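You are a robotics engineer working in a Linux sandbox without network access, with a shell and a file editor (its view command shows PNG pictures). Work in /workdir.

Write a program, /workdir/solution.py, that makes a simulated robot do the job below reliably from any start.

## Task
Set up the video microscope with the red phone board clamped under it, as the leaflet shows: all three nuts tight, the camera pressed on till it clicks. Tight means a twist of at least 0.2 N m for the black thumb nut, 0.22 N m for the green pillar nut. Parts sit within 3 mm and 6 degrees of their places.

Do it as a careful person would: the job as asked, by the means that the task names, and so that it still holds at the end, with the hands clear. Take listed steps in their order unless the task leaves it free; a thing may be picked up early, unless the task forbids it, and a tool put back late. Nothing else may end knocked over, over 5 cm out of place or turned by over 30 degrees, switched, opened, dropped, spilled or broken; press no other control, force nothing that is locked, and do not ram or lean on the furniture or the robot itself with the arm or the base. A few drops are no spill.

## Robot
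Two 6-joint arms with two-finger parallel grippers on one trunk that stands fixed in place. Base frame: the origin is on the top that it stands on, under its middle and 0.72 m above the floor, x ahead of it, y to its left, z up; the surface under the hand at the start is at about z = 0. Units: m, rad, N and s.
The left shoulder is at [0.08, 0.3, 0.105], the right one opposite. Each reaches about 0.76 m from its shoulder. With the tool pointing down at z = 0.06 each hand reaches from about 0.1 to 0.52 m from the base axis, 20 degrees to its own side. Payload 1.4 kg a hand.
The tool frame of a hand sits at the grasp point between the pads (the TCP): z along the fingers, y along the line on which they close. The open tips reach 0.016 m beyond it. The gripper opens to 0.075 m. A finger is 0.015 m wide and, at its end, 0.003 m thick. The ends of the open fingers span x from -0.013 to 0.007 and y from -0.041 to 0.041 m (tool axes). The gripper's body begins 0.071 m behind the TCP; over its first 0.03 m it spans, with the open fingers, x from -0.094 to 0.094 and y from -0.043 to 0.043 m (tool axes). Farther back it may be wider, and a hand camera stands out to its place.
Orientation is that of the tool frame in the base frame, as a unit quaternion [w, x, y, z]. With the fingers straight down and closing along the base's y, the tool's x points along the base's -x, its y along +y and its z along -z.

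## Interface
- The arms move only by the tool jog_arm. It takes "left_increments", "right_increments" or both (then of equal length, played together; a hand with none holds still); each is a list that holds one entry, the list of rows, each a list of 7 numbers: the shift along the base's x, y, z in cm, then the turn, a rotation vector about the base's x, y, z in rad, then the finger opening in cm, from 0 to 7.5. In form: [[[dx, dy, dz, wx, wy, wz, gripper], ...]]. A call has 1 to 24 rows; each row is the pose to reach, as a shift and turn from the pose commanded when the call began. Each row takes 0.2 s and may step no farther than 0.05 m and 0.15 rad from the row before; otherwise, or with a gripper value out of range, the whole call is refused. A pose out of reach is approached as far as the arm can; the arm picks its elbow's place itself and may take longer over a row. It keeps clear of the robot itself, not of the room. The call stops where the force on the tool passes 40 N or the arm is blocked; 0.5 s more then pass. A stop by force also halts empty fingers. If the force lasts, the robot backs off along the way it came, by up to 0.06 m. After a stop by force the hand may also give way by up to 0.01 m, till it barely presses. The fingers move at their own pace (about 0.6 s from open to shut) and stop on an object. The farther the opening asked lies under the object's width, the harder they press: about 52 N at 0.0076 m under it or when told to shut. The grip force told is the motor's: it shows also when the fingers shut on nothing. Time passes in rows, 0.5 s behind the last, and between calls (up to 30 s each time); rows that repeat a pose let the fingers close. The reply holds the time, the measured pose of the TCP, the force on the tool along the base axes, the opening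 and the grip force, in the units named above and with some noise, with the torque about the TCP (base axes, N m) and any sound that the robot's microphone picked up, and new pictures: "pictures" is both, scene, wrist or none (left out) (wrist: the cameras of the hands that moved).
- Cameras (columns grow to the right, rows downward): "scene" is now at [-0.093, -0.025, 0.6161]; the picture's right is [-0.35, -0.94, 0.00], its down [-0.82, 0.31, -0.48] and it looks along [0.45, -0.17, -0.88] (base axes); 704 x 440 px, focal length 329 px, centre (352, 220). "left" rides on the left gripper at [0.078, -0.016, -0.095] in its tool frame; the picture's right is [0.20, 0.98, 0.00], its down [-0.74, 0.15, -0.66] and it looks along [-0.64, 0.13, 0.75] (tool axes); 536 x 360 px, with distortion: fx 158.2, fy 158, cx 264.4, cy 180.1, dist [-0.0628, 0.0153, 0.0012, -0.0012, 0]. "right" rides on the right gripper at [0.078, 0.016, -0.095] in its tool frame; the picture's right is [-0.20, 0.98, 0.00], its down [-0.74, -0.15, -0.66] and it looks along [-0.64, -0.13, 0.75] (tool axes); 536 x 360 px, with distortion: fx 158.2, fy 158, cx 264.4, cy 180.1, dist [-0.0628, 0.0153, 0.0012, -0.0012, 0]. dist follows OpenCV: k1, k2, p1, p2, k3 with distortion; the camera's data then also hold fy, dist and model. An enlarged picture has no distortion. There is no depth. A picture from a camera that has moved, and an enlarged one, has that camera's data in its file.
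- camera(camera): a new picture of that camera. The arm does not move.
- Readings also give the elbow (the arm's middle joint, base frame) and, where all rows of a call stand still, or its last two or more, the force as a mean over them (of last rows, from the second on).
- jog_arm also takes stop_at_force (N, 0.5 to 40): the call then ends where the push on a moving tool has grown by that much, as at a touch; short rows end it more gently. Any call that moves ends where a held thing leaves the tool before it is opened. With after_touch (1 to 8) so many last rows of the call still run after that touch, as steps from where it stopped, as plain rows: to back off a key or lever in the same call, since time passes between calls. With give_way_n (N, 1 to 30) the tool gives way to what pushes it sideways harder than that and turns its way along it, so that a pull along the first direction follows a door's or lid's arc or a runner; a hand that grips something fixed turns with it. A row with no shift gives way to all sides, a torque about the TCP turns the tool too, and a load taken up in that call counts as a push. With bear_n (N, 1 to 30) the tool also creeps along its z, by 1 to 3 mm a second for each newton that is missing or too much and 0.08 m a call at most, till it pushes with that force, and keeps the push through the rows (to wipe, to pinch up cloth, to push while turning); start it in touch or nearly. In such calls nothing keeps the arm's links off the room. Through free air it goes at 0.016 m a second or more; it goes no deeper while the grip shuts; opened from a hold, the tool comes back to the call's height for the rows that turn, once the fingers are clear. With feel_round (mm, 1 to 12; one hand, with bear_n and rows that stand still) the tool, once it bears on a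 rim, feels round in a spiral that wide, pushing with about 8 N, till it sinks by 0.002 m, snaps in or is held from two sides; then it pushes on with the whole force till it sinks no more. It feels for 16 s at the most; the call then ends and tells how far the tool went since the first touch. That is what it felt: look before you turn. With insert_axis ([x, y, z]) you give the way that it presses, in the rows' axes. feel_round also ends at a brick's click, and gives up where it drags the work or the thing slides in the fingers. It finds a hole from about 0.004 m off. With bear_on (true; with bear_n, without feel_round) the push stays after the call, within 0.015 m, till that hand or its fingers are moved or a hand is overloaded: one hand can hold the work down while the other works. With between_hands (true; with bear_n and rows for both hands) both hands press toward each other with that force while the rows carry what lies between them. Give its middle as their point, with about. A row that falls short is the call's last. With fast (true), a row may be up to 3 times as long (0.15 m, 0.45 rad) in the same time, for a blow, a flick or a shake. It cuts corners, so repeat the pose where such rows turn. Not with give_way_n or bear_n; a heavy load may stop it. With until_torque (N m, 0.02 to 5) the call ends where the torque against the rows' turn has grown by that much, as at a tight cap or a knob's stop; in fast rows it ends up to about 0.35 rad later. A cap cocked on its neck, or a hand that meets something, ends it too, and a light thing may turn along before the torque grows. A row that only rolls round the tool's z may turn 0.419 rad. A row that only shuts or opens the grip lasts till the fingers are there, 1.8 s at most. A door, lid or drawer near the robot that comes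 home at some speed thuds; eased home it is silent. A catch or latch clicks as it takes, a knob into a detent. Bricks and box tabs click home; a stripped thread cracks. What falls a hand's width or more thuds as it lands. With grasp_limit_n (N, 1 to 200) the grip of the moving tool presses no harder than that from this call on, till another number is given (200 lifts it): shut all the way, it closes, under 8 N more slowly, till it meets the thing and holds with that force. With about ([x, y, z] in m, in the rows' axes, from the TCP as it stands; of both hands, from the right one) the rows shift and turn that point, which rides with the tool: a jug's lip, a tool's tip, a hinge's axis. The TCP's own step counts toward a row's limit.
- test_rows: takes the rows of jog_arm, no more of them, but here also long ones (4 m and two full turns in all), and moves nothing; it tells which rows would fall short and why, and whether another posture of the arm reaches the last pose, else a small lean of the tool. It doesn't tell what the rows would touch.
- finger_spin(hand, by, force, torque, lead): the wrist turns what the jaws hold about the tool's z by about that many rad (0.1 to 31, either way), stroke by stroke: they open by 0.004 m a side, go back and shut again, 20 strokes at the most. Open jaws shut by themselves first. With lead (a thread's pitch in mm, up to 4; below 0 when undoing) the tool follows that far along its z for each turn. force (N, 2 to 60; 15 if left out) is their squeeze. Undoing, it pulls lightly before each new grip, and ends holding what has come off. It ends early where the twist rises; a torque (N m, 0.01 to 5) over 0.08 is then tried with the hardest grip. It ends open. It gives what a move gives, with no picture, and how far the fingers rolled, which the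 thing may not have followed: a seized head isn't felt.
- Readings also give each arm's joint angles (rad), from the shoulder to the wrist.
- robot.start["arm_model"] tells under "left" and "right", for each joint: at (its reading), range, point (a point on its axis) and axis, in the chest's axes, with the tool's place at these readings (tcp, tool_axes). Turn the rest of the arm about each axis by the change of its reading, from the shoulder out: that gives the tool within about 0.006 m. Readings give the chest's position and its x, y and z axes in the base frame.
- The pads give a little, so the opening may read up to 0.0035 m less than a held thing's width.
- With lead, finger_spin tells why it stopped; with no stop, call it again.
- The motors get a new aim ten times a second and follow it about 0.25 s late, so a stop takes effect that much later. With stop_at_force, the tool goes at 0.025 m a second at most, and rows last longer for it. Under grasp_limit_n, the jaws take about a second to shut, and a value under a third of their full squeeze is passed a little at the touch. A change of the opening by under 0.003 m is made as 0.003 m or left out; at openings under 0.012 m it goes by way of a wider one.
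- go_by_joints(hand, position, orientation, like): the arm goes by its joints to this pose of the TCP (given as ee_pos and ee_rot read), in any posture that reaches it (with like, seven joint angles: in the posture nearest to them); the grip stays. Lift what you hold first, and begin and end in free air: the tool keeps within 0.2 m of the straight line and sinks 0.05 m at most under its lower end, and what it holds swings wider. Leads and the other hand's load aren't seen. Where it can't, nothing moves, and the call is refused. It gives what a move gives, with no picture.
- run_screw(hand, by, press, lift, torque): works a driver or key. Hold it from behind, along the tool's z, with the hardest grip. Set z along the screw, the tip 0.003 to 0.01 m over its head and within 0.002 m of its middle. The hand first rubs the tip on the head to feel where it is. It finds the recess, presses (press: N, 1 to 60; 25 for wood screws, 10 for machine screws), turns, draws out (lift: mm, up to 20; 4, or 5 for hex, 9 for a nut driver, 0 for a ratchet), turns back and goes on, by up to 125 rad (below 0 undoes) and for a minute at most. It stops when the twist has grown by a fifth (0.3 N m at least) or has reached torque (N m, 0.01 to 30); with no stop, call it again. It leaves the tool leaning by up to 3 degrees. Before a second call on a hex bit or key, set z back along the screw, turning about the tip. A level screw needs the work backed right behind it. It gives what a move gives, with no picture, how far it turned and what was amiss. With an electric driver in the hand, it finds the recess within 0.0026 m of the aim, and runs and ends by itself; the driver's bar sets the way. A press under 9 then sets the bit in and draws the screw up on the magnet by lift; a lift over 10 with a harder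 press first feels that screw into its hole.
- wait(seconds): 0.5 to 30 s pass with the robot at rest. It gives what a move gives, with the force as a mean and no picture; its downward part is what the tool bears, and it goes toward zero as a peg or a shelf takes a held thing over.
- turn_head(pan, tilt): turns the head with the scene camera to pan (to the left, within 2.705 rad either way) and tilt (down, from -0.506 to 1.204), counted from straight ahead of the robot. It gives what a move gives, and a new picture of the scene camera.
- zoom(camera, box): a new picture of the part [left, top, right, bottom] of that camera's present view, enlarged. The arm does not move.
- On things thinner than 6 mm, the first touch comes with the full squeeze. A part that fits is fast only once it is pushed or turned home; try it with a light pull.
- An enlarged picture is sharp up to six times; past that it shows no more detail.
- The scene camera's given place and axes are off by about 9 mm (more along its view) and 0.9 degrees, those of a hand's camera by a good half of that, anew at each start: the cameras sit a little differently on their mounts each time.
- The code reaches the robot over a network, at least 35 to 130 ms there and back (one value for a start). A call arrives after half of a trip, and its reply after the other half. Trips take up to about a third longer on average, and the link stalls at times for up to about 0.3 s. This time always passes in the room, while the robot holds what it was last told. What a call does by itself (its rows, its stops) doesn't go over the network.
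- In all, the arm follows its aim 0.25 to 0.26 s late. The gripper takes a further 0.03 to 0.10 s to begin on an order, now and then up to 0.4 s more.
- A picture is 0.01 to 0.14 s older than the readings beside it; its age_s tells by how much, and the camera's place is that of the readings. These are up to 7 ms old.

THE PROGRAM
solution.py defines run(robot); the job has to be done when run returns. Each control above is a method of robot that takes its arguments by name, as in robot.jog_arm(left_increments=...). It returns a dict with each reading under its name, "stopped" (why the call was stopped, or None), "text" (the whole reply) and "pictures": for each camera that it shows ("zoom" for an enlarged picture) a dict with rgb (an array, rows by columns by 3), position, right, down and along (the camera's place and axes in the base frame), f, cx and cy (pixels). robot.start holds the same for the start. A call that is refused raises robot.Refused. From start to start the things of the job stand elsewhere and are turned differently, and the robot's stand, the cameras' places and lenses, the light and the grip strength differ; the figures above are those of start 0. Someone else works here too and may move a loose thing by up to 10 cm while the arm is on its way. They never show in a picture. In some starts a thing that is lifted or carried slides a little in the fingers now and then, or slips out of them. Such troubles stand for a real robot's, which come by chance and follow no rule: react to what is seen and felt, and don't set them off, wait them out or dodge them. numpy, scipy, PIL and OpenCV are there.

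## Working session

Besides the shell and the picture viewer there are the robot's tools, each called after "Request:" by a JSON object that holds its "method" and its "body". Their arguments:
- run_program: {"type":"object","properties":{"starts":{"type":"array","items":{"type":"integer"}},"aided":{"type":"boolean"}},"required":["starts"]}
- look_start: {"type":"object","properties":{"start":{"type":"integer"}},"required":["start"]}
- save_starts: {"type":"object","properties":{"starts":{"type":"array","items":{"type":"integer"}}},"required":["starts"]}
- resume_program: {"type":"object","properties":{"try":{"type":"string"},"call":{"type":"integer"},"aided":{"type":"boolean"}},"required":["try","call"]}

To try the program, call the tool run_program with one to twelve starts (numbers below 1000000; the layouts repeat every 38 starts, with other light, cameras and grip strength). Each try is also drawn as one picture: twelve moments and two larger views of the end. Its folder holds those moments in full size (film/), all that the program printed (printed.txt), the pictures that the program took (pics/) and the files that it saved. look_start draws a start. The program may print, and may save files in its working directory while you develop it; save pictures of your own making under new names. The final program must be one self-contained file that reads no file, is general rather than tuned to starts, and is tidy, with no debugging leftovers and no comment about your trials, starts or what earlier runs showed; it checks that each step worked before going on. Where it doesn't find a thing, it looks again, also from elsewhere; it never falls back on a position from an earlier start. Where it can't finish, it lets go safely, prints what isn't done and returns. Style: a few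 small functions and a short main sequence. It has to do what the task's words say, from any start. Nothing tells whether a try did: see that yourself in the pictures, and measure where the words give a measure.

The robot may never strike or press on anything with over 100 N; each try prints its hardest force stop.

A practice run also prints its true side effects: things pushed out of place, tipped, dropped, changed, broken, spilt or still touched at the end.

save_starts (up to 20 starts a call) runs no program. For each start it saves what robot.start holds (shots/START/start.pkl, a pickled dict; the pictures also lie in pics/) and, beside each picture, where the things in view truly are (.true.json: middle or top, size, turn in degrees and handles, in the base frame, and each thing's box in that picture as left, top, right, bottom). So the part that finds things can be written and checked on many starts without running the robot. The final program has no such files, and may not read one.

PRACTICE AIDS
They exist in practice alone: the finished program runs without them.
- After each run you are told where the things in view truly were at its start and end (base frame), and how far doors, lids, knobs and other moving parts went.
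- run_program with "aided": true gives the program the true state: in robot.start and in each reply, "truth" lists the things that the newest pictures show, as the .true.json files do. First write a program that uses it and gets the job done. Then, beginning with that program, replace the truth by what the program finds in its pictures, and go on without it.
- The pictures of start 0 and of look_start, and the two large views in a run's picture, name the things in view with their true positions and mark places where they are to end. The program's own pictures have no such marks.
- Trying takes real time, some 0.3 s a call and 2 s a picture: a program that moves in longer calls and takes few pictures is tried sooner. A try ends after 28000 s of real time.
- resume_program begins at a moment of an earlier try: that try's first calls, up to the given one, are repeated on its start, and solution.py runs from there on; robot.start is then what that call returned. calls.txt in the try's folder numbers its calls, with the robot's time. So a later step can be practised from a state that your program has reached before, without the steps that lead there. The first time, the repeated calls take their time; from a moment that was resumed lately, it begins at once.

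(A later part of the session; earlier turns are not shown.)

```bash
cd /workdir; cat dev/src/90_main*; cat dev/src/60_bench*
```

```text
# ---------------------------------------------------------------- the job

def prepare(bench):
    """Finds the stand and the parts, and learns the errors of the arms and cameras."""
    for arm in bench.arms:
        rise(arm)
    survey_table(bench)
    if not bench.stand.found:
        find_again(bench, bench.stand)
    calibrate(bench)
    for part in bench.parts:
        if not part.found:
            search(bench, part)


def deliver(bench, plan):
    """Brings the held part to its seat, fastens it and lets go."""
    part = plan.part
    if not (part.loose and part.engaged):
        lift(bench, plan)
        carry(bench, plan)
        if part.shape is BOARD:
            lay(bench, plan)
        else:
            enter(bench, plan)
            if not part.seat.twist:
                slide(bench, plan)
    if part.seat.twist:
        screw_down(plan)
    if part.seat.click:
        press_on(plan)
    let_go(plan, part.seat.host)
    check(bench, plan)
    if part.shape in (CRADLE, BOARD):
        nudge(bench, plan)
    if not part.seated:
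        raise Trouble(f'the {part.name} does not sit right')


def advance(bench, part):
    """Takes the part to its seat or, if it lies badly for that, it or another to a handier place."""
    for thing in (bench.stand, *bench.parts):
        if not thing.found and (thing.mapped or thing in (bench.stand, part) or part.shape is BRACKET):
            find_again(bench, thing)
            if thing.dropped:
                examine(bench, thing)
    bench.plan = plan = choose(bench, part)
    fetch(bench, plan)
    if plan.stopover is None:
        deliver(bench, plan)
    else:
        lift(bench, plan)
        set_down(bench, plan)


def withdraw(bench, arm):
    """Raises an empty hand over the loose things, as far as there is room."""
    path, room = [], min(bench.clearance(arm, [arm.q], arm.width)[0], 10) - 1
    for rise in np.arange(10, 125 - arm.T[2, 3], 10):
        q = arm.solve(lifted(arm.aimed, rise))
        if q is None or bench.clearance(arm, [q], arm.width)[0] < room:
            break
        path.append(q)
    arm.send(path)


def recover(bench, plan):
    """Frees the hand after something went wrong."""
    part, arm = plan.part, plan.arm
    if arm.held and part.engaged and plan.stopover is None:
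        plan.drop = max(part.miss[2], 0)
        let_go(plan, part.seat.host)
        check(bench, plan)
    elif arm.held:
        lift(bench, plan)
        spots = [part.origin] if part.shape is BOARD else free_spots(bench, part) or [part.origin]
        spots += [] if part.origin[2, 2] > 0.7 else free_spots(bench, part, part.lie(part.origin))
        set_down(bench, min((setting_down(bench, [plan], T) for T in spots), key=lambda way: way.cost))
    else:
        if arm.width < plan.pinch.width + 6:
            arm.grip(plan.opening)
        if part.near_seat and plan.stopover is None:
            check(bench, plan)
        elif not part.found:
            withdraw(bench, arm)


def install(bench, part):
    """Brings one part to its seat, beginning anew whenever something goes wrong."""
    unfinished = None
    for _ in range(14):
        try:
            if unfinished:
                recover(bench, unfinished)
            bench.plan = unfinished = None
            if not part.seated:
                advance(bench, part)
        except Trouble as trouble:
            print(f'{trouble}; trying again')
            unfinished = bench.plan
            if unfinished:
                unfinished.part.failed.append(unfinished)
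        if part.seated and not unfinished:
            return
    raise Hopeless(f'the {part.name} could not be put in its place')


def finish(bench):
    """Lays down what is still held and takes both hands clear."""
    for arm in bench.arms:
        try:
            if arm.held:
                recover(bench, bench.plan)
            bench.park(arm)
        except Trouble as trouble:
            print(f'The {arm.hand} hand is not clear: {trouble}')


def run(robot):
    bench = Bench(robot)
    add_kit(bench)
    try:
        prepare(bench)
        for part in bench.parts:
            install(bench, part)
    except (Trouble, Hopeless) as trouble:
        print(f'Stopped: {trouble}. Not in place:', ', '.join(part.name for part in bench.parts if not part.seated))
    finish(bench)
# ---------------------------------------------------------------- the bench: things, looking and finding a way

ROUND = 24                                        # the symmetry given to round things
ON_TABLE = spread((25, 25, 0.1), (0.001, 0.001, 0.2))
MODEL_ERROR = spread(0.12, 0.003)
LEAST_ROOMS = 0.5, -1.5, -3.5                     # round the hand at a grasp, which is reckoned with some mm to spare
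GIRTH = np.repeat([74.0, 97.5], [8, 4])           # the robot keeps its arms apart as if their spines were this thick


class Thing(Frame):
    """Something with a shape. It lies at height rest till it is moved, and looks the same after each 1/symmetry turn."""

    def __init__(self, belief, name, shape, symmetry=1, rest=0.0):
        super().__init__(belief, None, pose(), spread(0, 0))
        self.name, self.shape, self.symmetry, self.rest = name, shape, symmetry, rest
        self.found = self.mapped = self.dropped = self.seated = False

    @property
    def middle(self):
        return apply(self.T, self.shape.middle)

    @property
    def corners(self):
        return apply(self.T, self.shape.corners)

    @property
    def upright(self):
        return self.T[2, 2] > 0.7

    def lose(self):
        self.attach(None)
        self.found, self.dropped, self.rest = False, True, 0.0

    def turns(self):
        return [pose(R=rz(2 * PI * k / self.symmetry)) for k in range(self.symmetry)]

    @property
    def reversible(self):
        """Whether it is the same either way up."""
        return len(self.shape.solids) == 1

    def lies(self):
        """The ways in which it may lie on the table: upright or, once it has fallen, rolled over about its length."""
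        size, lies = self.shape.hi - self.shape.lo, [pose((0, 0, self.rest))]
        for quarters in (1, 2, 3)[:self.dropped * (1 if self.reversible else 3)]:
            R = (ry if size[1] > size[0] + 1 else rx)(quarters * PI / 2)
            *base, height = np.abs(R) @ size
            if min(base) > 0.37 * height:
                lies.append(pose((0, 0, -(self.shape.corners @ R[2]).min()), R))
        return lies

    def lie(self, T):
        """The way in which it lies at that pose."""
        return max(self.lies(), key=lambda lie: max(lie[2, :3] @ (T @ turn)[2, :3] for turn in self.turns()))


class Clutter:
    """How far points are from whatever else stands about: all that could lie behind pixels which don't show bare mat."""
    CELL, CORNER, COUNT = 10.0, np.array([-400.0, -1100.0, 0.0]), (140, 220, 72)

    def __init__(self, surveys):
        floor = np.stack(np.meshgrid(*map(np.arange, self.COUNT[:2]), 0, indexing='ij'), -1)[:, :, 0] * self.CELL + self.CORNER
        free, mat = np.zeros((*floor.shape[:2], 30), bool), np.zeros(floor.shape[:2], bool)
        for survey in surveys:
            survey.camera.recall(survey.view)
            bare = cv2.morphologyEx(survey.mat.astype(np.uint8), cv2.MORPH_OPEN, np.ones((7, 7))) > 0
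            clear = cv2.morphologyEx((bare | survey.covered).astype(np.uint8), cv2.MORPH_CLOSE, np.ones((5, 5))) > 0
            for level in reversed(range(free.shape[2])):
                pixels = survey.view.project(floor + UP * level * self.CELL)
                inside = survey.view.inside(pixels)
                free[..., level] |= inside & (survey.lookup(clear, pixels) | survey.lookup(survey.robot, pixels) & (floor[..., 0] < 150))
            mat |= inside & survey.lookup(bare, pixels)
        labels, _ = ndimage.label(ndimage.binary_opening(mat))
        rows = np.argwhere(labels == np.bincount(labels[labels > 0]).argmax())
        table = cv2.fillConvexPoly(np.zeros(mat.shape, np.uint8), cv2.convexHull(np.r_[rows, rows * (0, 1)][:, ::-1].astype(np.int32)), 1)
        height = np.where(free.any(2), np.minimum((free.argmax(2) + 1) // 2, 8), self.COUNT[2])
        height[floor[..., 0] < 20] = 0
        tall, rows = ndimage.median_filter(height, 2) == self.COUNT[2], np.arange(self.COUNT[0])[:, None]
        behind = rows - np.maximum.accumulate(np.where(~tall & (table > 0), rows, -99))
        height = np.where(tall & (behind < 15), 2 * behind + 2, height)                 # the leaflets lean back
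        self.set_heights(ndimage.median_filter(np.where(table, height, self.COUNT[2]), 2))

    def set_heights(self, height):
        self.height, self.room = height, np.full(self.COUNT, np.inf, np.float32)
        for level in np.unique(height[height > 0]):
            aside, above = ndimage.distance_transform_edt(height < level), np.maximum(np.arange(self.COUNT[2]) - level + 1, 0)
            self.room = np.minimum(self.room, self.CELL * np.hypot(aside[..., None], above, dtype=np.float32))

    def distance(self, points):
        return ndimage.map_coordinates(self.room, ((points - self.CORNER) / self.CELL).T, order=1, mode='nearest')


class Bench:
    def __init__(self, robot):
        self.robot, self.belief = robot, Belief()
        self.arms = [Arm(robot, self.belief, hand) for hand in SIDE]
        self.arms[1].other, self.arms[0].other = self.arms
        self.head = Head(robot, self.belief)
        self.plan, self.least_room = None, LEAST_ROOMS[0]
        self.things, self.surveys, self.clutter, self.chance = [], [], None, np.random.default_rng(0)
        self.jaws, self.stand = Thing(self.belief, 'fingers', None), self.add(Thing(self.belief, 'stand', STAND))

    def add(self, thing):
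        self.things.append(thing)
        return thing

    @property
    def parts(self):
        return [thing for thing in self.things if isinstance(thing, Part)]

    def scene(self, *without):
        return [(thing.shape, thing.T) for thing in self.things if thing.found and thing not in without]

    def robot_bodies(self):
        return [body for arm in self.arms for body in arm.bodies(arm.q)] + [MAST]

    def see(self, view, camera, thing, slack=None, least=0.45, others=None):
        """Fits the thing to the view and learns from that; tells whether it is there.

        slack tells which frames may have slipped, and how far; it is emptied when the view shows that they have.
        """
        def fitted(cov):                          # the stand has many edges that could pass for those of a part on it
            fit = locate(view, thing.shape, thing.T, cov, others)
            return Fit(fit.T) if isinstance(thing.parent, Thing) and lacks(view, thing.shape, fit.T, others) else fit

        view.T = camera.T
        if others is None:
            arm = camera.parent
            others = self.scene(thing) + (self.robot_bodies() if camera is self.head else arm.bodies(arm.q)[:1] + arm.other.bodies(arm.other.q))
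        doubt = thing.doubt(camera) + MODEL_ERROR
        fit = fitted(doubt)
        if slack:
            known, enough = self.belief.P.copy(), max(0.5 * fit.count, 35 + 0.6 * thing.shape.radius)
            for frame, cov in slack.items():
                frame.loosen(cov)
            wide = thing.doubt(camera) + MODEL_ERROR
            if fit.score < 0.85:
                far = fitted(wide)
                fit = far if far.score > max(fit.score + 0.15, 0.6) and far.count > enough else fit
            surprise = gap(thing.T, fit.T)
            if fit.score < 0.6 or fit.count <= enough or surprise @ (np.linalg.inv(doubt) - np.linalg.inv(wide)) @ surprise < 14:
                self.belief.P = known
            else:
                slack.clear()
        return fit.count >= 12 and fit.score >= least and self.learn(camera, thing, fit)

    def learn(self, camera, thing, fit):
        """Takes in a fit, allowing for a model that is a little off, most of all in the distance that its size tells."""
        carry, sight = lever(fit.T[:3, 3] - fit.middle), np.r_[fit.middle - camera.T[:3, 3], 0, 0, 0] * 0.2 / thing.shape.radius
        soften = np.linalg.inv(np.eye(6) + fit.info @ (carry @ MODEL_ERROR @ carry.T + np.outer(sight, sight)))
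        self.belief.observe(thing.slope(camera), soften @ fit.info, soften @ (fit.pull + fit.info @ gap(thing.T, fit.T)))
        return True

    def look(self, camera, things, slack=None, points=None):
        """Takes one picture of the things and gives those that it shows. The slack goes for the first and the last."""
        points = np.concatenate([thing.corners for thing in things]) if points is None else points
        if not camera.face(points):
            return []
        view = camera.zoom(points, 16.0 if slack else 8.0)
        return [thing for thing in things if self.see(view, camera, thing, slack if thing in (things[0], things[-1]) else None)]

    def look_round(self, arm, things, slack, points=None):
        """Looks from both hands and from the head. If one of them finds a slip, those before it look again."""
        cameras, shown = [arm.camera, arm.other.camera, self.head], []
        for k, camera in enumerate(cameras):
            unused = bool(slack)
            shown += self.look(camera, things, slack, points)
            if unused and not slack:
                cameras += cameras[:k]
        return shown

    def clearance(self, arm, path, opening, load=None, without=(), beside=(PARKED,)):
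        """The least room round the arm, and round a load (points in the tool frame), at each of these joint angles.

        beside lists the joint angles that the other arm takes meanwhile.
        """
        balls = np.array([arm.balls(q, opening) for q in path])
        if load is not None:
            balls = np.concatenate([balls, [np.c_[apply(arm.tool(q), load), np.zeros(len(load))] for q in path]], 1)
        radius = padded(balls[..., 3])
        room = np.minimum(balls[..., 2] + 6, self.clutter.distance(balls[..., :3].reshape(-1, 3)).reshape(radius.shape) + 6) - radius
        own = [(FOOT_ZONE, arm.foot), (FOOT, arm.foot), MAST]
        others = [(FOOT_ZONE, arm.other.foot), (COLUMN_ZONE, arm.other.foot), *(body for q in beside for body in arm.other.bodies(q))]
        for bodies, extra in ((self.scene(*without), 0), (own, 4), (others, 7)):
            for shape, T in bodies:
                local = apply(inv(T), balls[..., :3])
                near = ((local > shape.lo - radius[..., None] - 40) & (local < shape.hi + radius[..., None] + 40)).all(-1)
                room[near] = np.minimum(room[near], shape.distance(local[near]) - radius[near] - extra)
        for k, q in enumerate(path):
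            upper = apply(inv(arm.mount.T @ pose(links(q)[0], rz(q[0]) @ ry(q[1]))), balls[k, 8:, :3])
            room[k, 8:] = np.minimum(room[k, 8:], UPPER_LINK.distance(upper) - radius[k, 8:] - 6)
        apart = cdist(np.concatenate([arm.spine(q) for q in path]), np.concatenate([arm.other.spine(q) for q in beside]))
        apart = apart - np.tile(GIRTH, len(path))[:, None] - np.tile(GIRTH, len(beside))
        return np.minimum(room.min(1), 2 * apart.reshape(len(path), -1).min(1)).clip(max=40)

    def travel(self, arm, q, opening=None):
        """Takes the arm to those joint angles, with the other one out of the way. The fingers only move in free air."""
        self.park(arm.other)
        if arm.adrift and not arm.held:
            self.park(arm)
        if opening not in (None, arm.opening):
            self.swing(arm, Route(self, arm, arm.target).climb(arm.target)[-1])
            arm.grip(opening)
        self.swing(arm, q)

    def visit(self, arm, q, opening=None):
        """Travels there if it can, and tells whether it did."""
        with suppress(Trouble):
            self.travel(arm, q, opening)
            return True
        return False

    def park(self, arm):
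        if np.abs(arm.q - PARKED).max() > 0.15:
            self.swing(arm, PARKED)
        if arm.adrift:
            arm.anchor()

    def swing(self, arm, q):
        for _ in range(3):
            try:
                return arm.swing(*Route(self, arm, q).find())
            except Stopped as stop:
                print(f'The {arm.hand} arm was held up: {stop}')
        raise Trouble(f'the {arm.hand} arm does not get through')


class Route:
    """The search for a way along which an arm, with what it holds, can swing to a goal."""

    def __init__(self, bench, arm, goal):
        self.bench, self.arm, self.ends = bench, arm, [arm.target, goal]
        self.load = None if arm.held is None else apply(arm.held.local, arm.held.shape.sketch)
        self.chance, self.checked, self.ample = bench.chance, {}, 22
        self.tight = self.room(self.ends) - 2

    def room(self, path):
        arm = self.arm
        room = self.bench.clearance(arm, path, arm.width if arm.held else max(arm.width, arm.opening), self.load, [arm.held], [arm.other.q])
        return np.where([arm.nimble(q) for q in path], room, np.minimum(room, 0))

    def tips(self, path):
        return np.array([self.arm.tool(q)[:3, 3] for q in path])

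    def free(self, path):
        """Where there is room enough; near its ends the way may be as tight as they are."""
        away = np.linalg.norm(self.tips(path)[:, None] - self.tips(self.ends), axis=2)
        return self.room(path) > np.minimum((self.tight + self.ample / 150 * away).min(1), self.ample)

    def climb(self, q):
        """Short steps from q toward ever more room."""
        steps = []
        for _ in range(10):
            tries = q + joint_moves(q, unit(self.chance.normal(size=(40, 6)) + (0, 0, 1, 0, 0, 0)) * 22 / LEVERAGE, 30.0)
            room = self.room(tries)
            q = tries[room.argmax()]
            steps.append(q)
            if room.max() > 34:
                break
        return steps

    def level_stops(self):
        """Stops over the straight swing, and nearer to the foot and farther from it, with the tool turned as it is there."""
        stops = [self.arm.solve(self.arm.raised(pose(out * rz(q[0])[:, 0]) @ self.arm.tool(q), rise))
                 for q, rise, out in product(np.linspace(*self.ends, 4), (0, 45, 90, 135), (0, -70, 70)) if rise or out]
        return [q for q in stops if q is not None]

    def shortest(self, nodes):
        """The shortest chain of nodes from the first to the second with all its links free, or None."""
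        spots = np.c_[np.array(nodes) * (60, 60, 60, 60, 60, 40), self.tips(nodes)]
        cost = np.linalg.norm(spots[:, None] - spots, axis=2) ** 1.05 + 40
        if self.arm.held:                                 # a load is best kept low
            cost *= 1 + (spots[:, None, 8] + spots[:, 8]) / 250
        while True:
            for (a, b), free in self.checked.items():
                cost[a, b] = cost[b, a] = cost[a, b] if free else np.inf
            before, chain = dijkstra(cost, indices=1, return_predecessors=True)[1], [0]
            if before[0] < 0 or len(self.checked) > 900:
                return None
            while chain[-1] != 1:
                chain.append(before[chain[-1]])
            for link in zip(chain, chain[1:]):
                if link not in self.checked:
                    self.checked[link] = self.free(joint_steps(nodes[link[0]], nodes[link[1]], 12.0, 0.1)).all()
                if not self.checked[link]:
                    break
            else:
                return [nodes[k] for k in chain[1:]]

    def find(self):
        nodes = list(self.ends)
        for attempt, self.ample in enumerate((22, 22, 22, 15, 15, 10, 10)):
            stops = self.level_stops() if self.arm.held and not attempt else []
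            self.checked = {link: free for link, free in self.checked.items() if free or attempt not in (3, 5)}
            for end in self.ends:
                steps = self.climb(end)
                tucked = np.r_[steps[-1][0], -0.45, 1.2, 1.2, 0, steps[-1][5]]
                stops += steps + [steps[-1] + share * (tucked - steps[-1]) - (0, rise, 0, 0, 0, 0) + self.chance.normal(0, 0.1 * attempt, 6)
                                  for share in (0, 0.2, 0.45, 0.9) for rise in (0, 0.15, 0.35) if share or rise]
            nodes += [q for q, free in zip(stops, self.free(stops)) if free]
            way = self.shortest(nodes)
            if way:
                return way
        raise Trouble('there is no clear way for the arm')
```

```bash
cd /workdir; cat dev/src/70_plan*
```

```text
# ---------------------------------------------------------------- choosing a hand and a grasp

TILTS = np.radians([-60, -50, -40, -30, -20, -10, 0, 10, 20, 30, 40, 45, 50, 53, 56, 58, 62, 70])
PAD = np.array([(x, 0, z) for x in np.linspace(-7, 7, 8) for z in np.linspace(-8, TIP, 17)])
DIRECTIONS = unit(np.array([v for v in product(range(-10, 11), repeat=3) if max(map(abs, v)) == 10]))
STANDOFF = 32.0                                   # how far the hand stays back before and after a grasp


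@dataclass(frozen=True)
class Pinch:
    """Where a part can be held: between faces that far apart across a level direction, with the tips down to low."""
    width: float
    low: float
    high: float
    across: float = 0.0
    at: tuple = (0.0, 0.0)
    cost: float = 0.0
    squeeze: float = FULL_SQUEEZE

    def tool(self, side, tilt):
        """The tool's pose in the part's frame; its fingers lean by tilt about the line on which they close.

        The hand's camera hangs lower than the tips of fingers that lean far, so these take the part higher up.
        """
        R = rz(self.across + side * PI / 2) @ ry(PI - tilt)
        pad, low = PAD @ R.T, max(self.low, min(135 * (tilt - 0.9), self.high - 6))
        bottom = pad[:, 2].min()
        middle = pad[pad[:, 2] - bottom < self.high - low].mean(0)
        return pose((self.at[0] - middle[0], self.at[1] - middle[1], low - bottom), R)

    def lying(self, lie):
        """The pinch on the same spot of a part that lies so, in the table's axes; if it lies on one of the faces, on top and bottom."""
        across, (x, y, z) = lie[:3, :3] @ rz(self.across)[:, 0], apply(lie, (*self.at, (self.low + self.high) / 2))
        if lie[2, 2] > 0.7:
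            yield self
        elif abs(across[2]) < 0.1:
            low, high = (z - 8, z + 2) if lie[2, 2] > -0.7 else (lie[2, 3] - self.high + 1, lie[2, 3] - self.low)
            yield replace(self, low=max(low, 0.6), high=high, across=math.atan2(across[1], across[0]), at=(x, y))
        elif abs(across[2]) > 0.99:
            (x, y, _), top = apply(lie, (*self.at, self.high / 2)), z + self.width / 2
            yield replace(self, width=self.high, low=top - 10, high=top, across=math.atan2(lie[1, 2], lie[0, 2]), at=(x, y))


@dataclass
class Seat:
    """Where a part belongs on a host.

    The part meets its guide entry mm higher, fits it closely from snug mm and may be let go below let_go mm.
    A nut meets its thread at thread mm and needs that twist in N m. A short guide lets the part lean by give rad.
    """
    host: Thing
    local: np.ndarray
    entry: float
    snug: float
    let_go: float = 0.0
    thread: float = 0.0
    twist: float = 0.0
    click: bool = False
    give: float = 0.0

    @property
    def T(self):
        return self.host.T @ self.local

    def allow_for_play(self):
        """A host that sits on a long guide itself may have rocked on it."""
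        if self.host.shape not in (STAND, CRADLE):
            self.host.loosen(spread((0.15, 0.15, 0.5), 0.015))


class Part(Thing):
    def __init__(self, belief, name, shape, symmetry, pinches, seat, rest=0.0):
        super().__init__(belief, name, shape, symmetry, rest)
        self.pinches, self.seat, self.loose = pinches, seat, bool(seat.twist or seat.click)
        self.failed, self.origin, self.in_reach = [], None, False

    @property
    def miss(self):
        """Its offset from its seat."""
        return self.T[:3, 3] - self.seat.T[:3, 3]

    @property
    def near_seat(self):
        return (self.seat.host.seated or self.seat.host.shape is STAND) and norm(self.miss[:2]) < 12 and self.miss[2] > -6 and self.upright

    @property
    def engaged(self):
        """Whether it is well on its guide."""
        return self.near_seat and self.miss[2] < self.seat.snug - 3.2

    @property
    def home(self):
        """Whether it is on its seat; what lies between low guides must not ride on them."""
        miss, leniency = gap(self.seat.T, self.T), 0.4 * len(self.failed)
        if self.seat.snug > 6:
            return self.found and norm(miss[:3]) < 2.5 + leniency and norm(miss[3:]) < 0.08 + leniency / 30
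        rise = (self.corners - apply(self.seat.T, self.shape.corners))[:, 2].max()
        return self.found and norm(miss[:3]) < 2.5 and norm(miss[3:]) < 0.08 and rise < 1.3 + leniency


@dataclass
class Plan:
    """One move of a part, from where it lies to its seat or to a stopover."""
    part: Part
    arm: Arm
    pinch: Pinch
    grasp: np.ndarray                             # the tool's pose in the part's frame
    cost: float
    skew: float = 0.0                             # by how much the closing fingers have to turn the part
    plumb: tuple = (0, 0, 1)                      # about this axis of its own
    pick_turn: np.ndarray = None                  # which of the part's like sides faces the hand, where it lies
    seat_turn: np.ndarray = None                  # and on its seat
    drop: float = 0.0                             # how far above the seat the hand has to let go
    sweep: float = 0.0                            # how far it can turn a nut clockwise from there
    stopover: np.ndarray = None                   # where on the table the part is to go instead
    lean: float = 0.0                             # how far from upright it has to be let go there
    up: tuple = (0, 0, 1)                         # with this direction of its own upward

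    @property
    def approach(self):
        """The tool's pose in the part's frame before the fingers close."""
        pivot = pose(apply(self.grasp, (0, 0, 6)))
        return pivot @ pose(R=rot(np.multiply(self.skew, self.plumb))) @ inv(pivot) @ self.grasp

    @property
    def opening(self):
        return min(self.pinch.width + 13 + 50 * abs(self.skew), WIDE_OPEN)

    @property
    def goal(self):
        return self.part.seat.T @ self.seat_turn

    @property
    def leaning(self):
        """The pose, in its upright frame, of the part as it leans on its lowest corner."""
        corners = self.part.shape.corners
        foot = corners[np.argmin(corners @ self.up)]
        return pose(foot * (1, 1, 0), rot(self.lean * unit(np.cross(self.up, UP)))) @ pose(-foot)

    @property
    def retreat(self):
        """How far the hand has to draw back after letting go."""
        return STANDOFF + self.part.shape.radius * (self.lean > 0)

    @property
    def hand(self):
        """The middles, in the part's frame, and the radii of balls round the open hand."""
        balls = hand_balls(round(self.opening), -16 * SIDE[self.arm.hand])
        return apply(self.grasp, balls[:, :3]), padded(balls[:, 3])

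    @property
    def fits(self):
        """Whether the open hand keeps clear of the part itself."""
        middles, radii = self.hand
        return (self.part.shape.distance(middles) > radii).all()

    def headroom(self, ups):
        """How far the open hand stays over the table when the part touches it with that direction of its own upward."""
        middles, radii = self.hand
        return (np.inner(ups, middles) - radii).min(-1) + 7 - np.inner(ups, self.part.shape.corners).min(-1)

    def like(self, other):
        return self.arm is other.arm and self.pinch == other.pinch and norm(gap(self.grasp, other.grasp)[3:]) < 0.2


def strain(bench, arm, poses, opening, without=()):
    """A cost for taking the tool through these poses; infinite if it can't be done."""
    path = [arm.solve(T) for T in poses]
    if any(q is None for q in path):
        return np.inf
    room = bench.clearance(arm, [arm.joints(lifted(T, 2.0)) if T[2, 3] < 60 else q for T, q in zip(poses, path)], opening, without=without).min()
    leeway, stretch = min(arm.leeway(q) for q in path), min(q[2] for q in path)
    if room < bench.least_room:
        return np.inf
    cramp = max(0, 1 - room / 6) + max(0, 1 - leeway / 0.15) + max(0, 0.9 - stretch) + 6 * max(0, 0.6 - stretch)
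    return cramp + 0.2 * abs(path[0][4]) + 0.05 * abs(path[0][5])


def in_sight(arm, q, points, bodies):
    """Which of the points these bodies do not hide from the hand's camera at those joint angles."""
    eye = (arm.tool(q) @ arm.camera.local)[:3, 3]
    return cast(bodies, eye, unit(points - eye))[0] > np.linalg.norm(points - eye, axis=1) - 1


def hidden(bench, plan, q, T):
    """Whether other things hide most of the part, at that pose, from the hand's camera at those joint angles."""
    return in_sight(plan.arm, q, apply(T, plan.part.shape.sketch), bench.scene(plan.part)).mean() < 0.45


def pick_cost(bench, plan, T, without=(), retreat=STANDOFF):
    """A cost for taking the part from that pose, or for setting it down there."""
    arm, tool = plan.arm, T @ plan.approach
    if arm.solve(tool) is None:
        return np.inf
    poses = [backed(tool, back) for back in np.arange(0, retreat + 1, STANDOFF / 2)] + [arm.raised(tool, STANDOFF)]
    cost = strain(bench, arm, poses, plan.opening, without)
    return cost + 2.0 * (cost < np.inf and hidden(bench, plan, arm.joints(backed(tool, STANDOFF)), T))


def seat_cost(bench, plan, T):
    """A cost for setting the part down at T from above, and the height at which it has to be let go."""
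    seat, tool, opening = plan.part.seat, lifted(T @ plan.grasp, max(-plan.pinch.low, 0)), plan.pinch.width + 8
    if plan.arm.solve(lifted(tool, seat.snug + 4)) is None:
        return np.inf, 0.0
    hover = [plan.arm.eased(lifted(tool, height), T[:3, 3] + UP * height) for height in (seat.entry + 6, seat.entry + 14)]
    entering = strain(bench, plan.arm, [lifted(tool, seat.snug + 4), *hover], opening, [plan.part])
    for drop in np.arange(0, seat.let_go + 0.1, 12) if entering < np.inf else ():
        low = lifted(tool, drop)
        back = plan.arm.scope(low, STANDOFF) if seat.give else STANDOFF
        cost = strain(bench, plan.arm, [low, backed(low, back), lifted(tool, (drop + seat.entry) / 2)], opening, [plan.part])
        if cost < np.inf:
            return max(entering, cost) + 0.012 * drop + 0.03 * (STANDOFF - back), drop
    return np.inf, 0.0


def cheapest(plans):
    return sorted((plan for plan in plans if plan.cost < np.inf), key=lambda plan: plan.cost)


def grasps(bench, part, lie=np.eye(4)):
    """Ways to hold the part as it lies; straight down is liked best, and what went wrong before less."""
    upright, pinches = lie[2, 2] > 0.7, [lying for pinch in part.pinches for lying in pinch.lying(lie)]
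    frame, sides = (np.eye(4), (1, -1)[:1 + part.symmetry % 2]) if upright else (inv(lie), (1, -1))
    plans = [Plan(part, arm, pinch, frame @ pinch.tool(side, tilt), pinch.cost + (0.5 * tilt if tilt > 0 else -2 * tilt))
             for arm, pinch, side, tilt in product(bench.arms, pinches, sides, TILTS)]
    return cheapest(replace(plan, cost=plan.cost + 0.6 * sum(map(plan.like, part.failed))) for plan in plans if plan.fits)


def seatings(bench, part):
    """All ways to hold the part that let a hand set it on its seat."""
    plans, turns = grasps(bench, part), part.turns()
    turns += [pose(5 * UP, ry(-times * part.seat.give)) @ pose(-5 * UP) for times in (1, 1.5, 2) if part.seat.give]
    for plan in plans:
        costs, drops = np.array([seat_cost(bench, plan, part.seat.T @ turn) for turn in turns]).T
        costs += [0.5 * (math.acos(turn[2, 2]) / (part.seat.give or 1)) ** 2 for turn in turns]
        best, cost = costs.argmin(), costs.min()
        if part.seat.twist:
            cost, best, steps = min((costs[np.arange(k - n, k + 1)].mean() + 4 / n, k, n) for k in range(ROUND) for n in range(2, 9))
            plan.sweep = steps * 2 * PI / ROUND
        plan.seat_turn, plan.drop = turns[best], drops[best]
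        plan.cost += cost
    return cheapest(plans)


def picks(bench, plans, count=1, without=()):
    """The best few of these plans for their part as it lies."""
    best = []
    for plan in plans:
        if len(best) == count and plan.cost > best[-1].cost:
            break
        part, ways = plan.part, []
        turns = part.turns()
        if part.reversible and not part.upright:
            turns += [pose((0, 0, part.shape.hi[2]), ry(PI)) @ turn for turn in turns]
        for skew in (0, 0.25, -0.25, 0.45, -0.45)[:1 if part.symmetry == ROUND and part.upright else 3 if part.rest else 5]:
            if not ways:
                skewed = [replace(plan, skew=skew, plumb=(part.T @ turn)[2, :3], pick_turn=turn, cost=plan.cost + 6 * abs(skew)) for turn in turns]
                ways = cheapest(replace(way, cost=way.cost + pick_cost(bench, way, part.T @ way.pick_turn, without)) for way in skewed)
        best = cheapest(best + ways[:1])[:count]
    return best


@contextmanager
def foreseen(bench, part):
    """The bench as it will be when the part's turn has come."""
    earlier = {other: (other.parent, other.local, other.found) for other in bench.parts[:bench.parts.index(part)] if not other.seated}
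    for other in earlier:
        other.parent, other.local, other.found = other.seat.host, other.seat.local, True
    yield
    for other, state in earlier.items():
        other.parent, other.local, other.found = state


def free_spots(bench, part, lie=np.eye(4)):
    """Poses for the part, lying so, on open table, the handiest first."""
    grid = np.stack(np.meshgrid(np.arange(0, 640, 10), np.arange(-600, 600, 10), 10.0, indexing='ij'), -1).reshape(-1, 3)
    fixed = bench.scene(part) + [(FOOT_ZONE, arm.foot) for arm in bench.arms] + [MAST]
    room = np.min([bench.clutter.distance(grid)] + [shape.distance(apply(inv(T), grid)) for shape, T in fixed], 0).reshape(64, 120)
    places, spots = grid[(np.abs(grid[:, 0] - 320) < 200) & (np.abs(grid[:, 1]) < 480)] * (1, 1, 0), []
    for turn in np.arange(0, 2 * PI / (part.symmetry if abs(lie[2, 2]) > 0.7 else 1) - 0.01, PI / 6):
        T = pose(R=rz(turn)) @ pose(-apply(lie, part.shape.middle) * (1, 1, 0)) @ lie
        cells = np.round((places[:, None] + apply(T, part.shape.sketch) - grid[0]) / 10).astype(int)
        least = room[cells[..., 0], cells[..., 1]].min(1)
        merit = np.where(least > 17, np.minimum(least, 50) - 0.06 * np.linalg.norm(places - (280, 0, 0), axis=1), -np.inf)
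        for _ in range(16):
            best = merit.argmax()
            spots.append((merit[best], pose(places[best]) @ T))
            merit[np.linalg.norm(places - places[best], axis=1) < 70] = -np.inf
    return [T for merit, T in sorted(spots, key=lambda spot: -spot[0]) if merit > -np.inf]


def setting_down(bench, plans, T):
    """The best of these plans for setting their part down at T."""
    part = plans[0].part
    ways = [replace(plan, seat_turn=turn @ plan.leaning, stopover=T) for plan in plans for turn in part.turns()[::max(part.symmetry // 8, 1)]]
    costs = [way.cost + pick_cost(bench, replace(way, skew=0), T @ way.seat_turn, [part], way.retreat) for way in ways]
    return replace(ways[np.argmin(costs)], cost=min(costs))


def by_hand(bench, plans):
    return [[plan for plan in plans if plan.arm is arm] for arm in bench.arms]


def holds(bench, part):
    return grasps(bench, part, part.lie(part.T))


def best_stopover(bench, plans, spots, onward, most=np.inf):
    """One of the plans, made to end at the spot from which the onward plans cost least, and less than most."""
    firsts, best = [first for own in by_hand(bench, plans) for first in picks(bench, own, 6)], None
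    if not firsts:
        return None
    part = firsts[0].part
    with foreseen(bench, part):
        costs = [min(setting_down(bench, onward, T).cost if onward else 9, 9) + k / len(spots) / 2 for k, T in enumerate(spots)]
    for k in np.argsort(costs):
        if costs[k] < most and norm(gap(part.T, spots[k]) * (1, 1, 1, 100, 100, 100 / part.symmetry)) > 40:
            first = setting_down(bench, firsts, spots[k])
            if (cost := costs[k] + first.cost * (2 if first.lean else 1 / 3)) < most:
                most, best = cost, first
    return best


def rightings(bench, part, spots):
    """Ways to hold a part that has fallen over, and to let it go at one of these spots as nearly upright as the table allows."""
    plans = []
    for plan in holds(bench, part):
        headroom = plan.headroom(DIRECTIONS)
        for up in {tuple(max(DIRECTIONS[headroom > margin], key=UP.dot, default=-UP)) for margin in (6.5, 16)}:
            lean = math.acos(up[2])
            plans.append(replace(plan, up=up, lean=lean, cost=plan.cost / 2 + 3 * lean + bench.chance.uniform(0, 0.4)))
    return [plan for plan in cheapest(plans)[:150] if any(setting_down(bench, [plan], T).cost < np.inf for T in spots[:36])]


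def stopover(bench, part, most=np.inf):
    """A plan to stand the part in a place from which it can be seated for less than most, or else in any handy place.

    A part that has fallen over and lies badly for standing it up is first laid down turned another way.
    """
    spots = free_spots(bench, part)
    with foreseen(bench, part):
        onward = [plan for own in by_hand(bench, [plan for plan in seatings(bench, part) if plan.headroom(UP) > 0]) for plan in own[:4]]
    if part.upright:
        return best_stopover(bench, holds(bench, part), spots, onward, most)
    plans = rightings(bench, part, spots)
    best = best_stopover(bench, plans, spots, onward, most)
    if not plans or most < np.inf or best and best.lean < plans[0].lean + 0.3:
        return best
    onward = [replace(plan, up=UP, lean=0, cost=plan.cost - plans[0].cost) for plan in plans[:8]]
    return best_stopover(bench, holds(bench, part), free_spots(bench, part, part.lie(part.T)), onward, 4 if best else np.inf) or best


def hindrances(bench, part):
    """The fewest loose parts that have to go before a hand can get at this one."""
    others = [other for other in bench.parts if other.found and not other.seated and other is not part and other.shape is not BOARD]
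    others = sorted((other for other in others if norm(other.middle - part.middle) < 300), key=lambda other: -other.shape.radius)
    for other in list(others):
        if picks(bench, holds(bench, part), without=[o for o in others if o is not other]):
            others.remove(other)
    return others if picks(bench, holds(bench, part), without=others) else []


def way_out(bench, part, depth=2):
    """A plan to move the part aside or, if it is hemmed in, one that is in its way."""
    plan = None if part.shape is BOARD and part.upright else stopover(bench, part)
    for other in hindrances(bench, part) if depth and not plan else ():
        plan = plan or way_out(bench, other, depth - 1)
    return plan


def shut_in(bench, part):
    """Whether the part will be much harder to get at when its turn has come than it is now."""
    now = picks(bench, holds(bench, part))
    with foreseen(bench, part):
        then = picks(bench, holds(bench, part))
    return bool(now) and (not then or then[0].cost > now[0].cost + 0.6)


def next_move(bench, part):
    """A plan that gets the part onto its seat or nearer to that, or None."""
    plans = seatings(bench, part)
    if plans and part.loose and part.engaged:
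        return replace(plans[0], pick_turn=pose(R=rz(yaw_of(plans[0].goal) - yaw_of(part.T))))
    for direct in picks(bench, plans, without=[part.seat.host] * (part.shape is BOARD)):
        awkward = direct.cost > plans[0].cost + 1.6 and part.shape is not BOARD
        return awkward and stopover(bench, part, direct.cost - 1.0) or direct
    return plans and way_out(bench, part)


def choose(bench, part):
    """The next move for this part, with less room to spare if need be. What the bracket would shut in is moved before it."""
    bench.least_room = LEAST_ROOMS[0]
    for later in bench.parts[bench.parts.index(part) + 1:] if part.shape is BRACKET else ():
        if later.found and not later.in_reach:
            later.in_reach = True
            if shut_in(bench, later) and (plan := stopover(bench, later)):
                return plan
    for bench.least_room in LEAST_ROOMS:
        if plan := next_move(bench, part):
            return plan
    raise Hopeless(f'no hand can take the {part.name} to its place')


def add_kit(bench):
    """Enters the parts, in the order of the leaflet."""
    def part(name, shape, symmetry, pinches, host, place, entry, snug=None, turn=0.0, rest=0.0, **fastening):
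        seat = Seat(host, pose(place, rz(turn)), entry, snug or entry, **fastening)
        return bench.add(Part(bench.belief, name, shape, symmetry, pinches, seat, rest))

    def on_pillar(name, shape, symmetry, pinches, z, give=0.0):
        return part(name, shape, symmetry, pinches, stand, (PILLAR_X, 0, z), PILLAR_TOP - z, 173 - z, let_go=max(155 - z, 0), give=give)

    def by_ring(width, high):
        return [Pinch(width, 2, high, across, (-PILLAR_X, 0), 1.2) for across in np.radians([45, 67, 90, 113, 135])]

    stand = bench.stand
    cradle = part('teal cradle', CRADLE, 2, [Pinch(56, 0.6, 5, 0, (0, y), abs(y) / 18, 12) for y in (0, 32, -32)], stand, (0, 0, 16.5), 4.5)
    part('red phone board', BOARD, 1, [Pinch(40, -3.2, 1.7)], cradle, (0, 0, 5), 2, rest=8)
    sides = ('left', STUD_Y, 0), ('right', -STUD_Y, PI)
    for side, y, turn in sides:
        part(f'{side} gold clamp', CLAMP, 1, [Pinch(20, 1, 8), Pinch(49, 2, 8, PI / 2, (0, -0.5), 0.3)], stand, (0, y, 22.6), STUD_TOP - 22.6, turn=turn)
    for side, y, _ in sides:
        part(f'{side} thumb nut', THUMB_NUT, ROUND, [Pinch(26.2, 5, 15)], stand, (0, y, 30.4), 13.2, thread=6.5, twist=0.2)
    on_pillar('long spacer', LONG_SPACER, 4, [Pinch(30, 37, 55), Pinch(30, 10, 55)], 16)
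    on_pillar('ring lamp', LAMP, 1, [Pinch(30, 4, 22, PI / 2), *by_ring(58, 16)], 71.4)
    on_pillar('orange spacer', SHORT_SPACER, 4, [Pinch(30, 3, 20)], 93.5)
    focus = on_pillar('focus arm', FOCUS_ARM, 1, [Pinch(30, 22, 40, PI / 2, (3, 0)), *by_ring(52, 18)], 113.5)
    by_arm = [Pinch(20.8, 2, 24, 0, (0, -y), y / 120) for y in (45, 85, 110, 132)]
    bracket = on_pillar('monitor bracket', BRACKET, 1, [Pinch(30, 2, 24), *by_arm], 153.8, 0.04)
    part('washer', WASHER, ROUND, [Pinch(32, 0.4, 5)], stand, (PILLAR_X, 0, 177.8), PILLAR_TOP - 177.8)
    part('green nut', PILLAR_NUT, ROUND, [Pinch(34.2, 5, 15)], stand, (PILLAR_X, 0, 181), 14, thread=8.0, twist=0.22)
    lens = part('zoom lens', LENS, ROUND, [Pinch(44, 44, 66)], focus, (-PILLAR_X, 0, -17), 35)
    part('blue camera', CAMERA, ROUND, [Pinch(44, 8, 36)], lens, (0, 0, 75.5), 10.5, click=True)
    by_faces = [Pinch(14, low, 78, 0, (0, y), (y / 90) ** 2) for low, y in (*product((55, 24), (0, 35, -35)), (23, -43))]
    part('monitor', MONITOR, 1, by_faces, bracket, (0, -84.3, 6), 18, rest=4, let_go=11, give=0.07)
```

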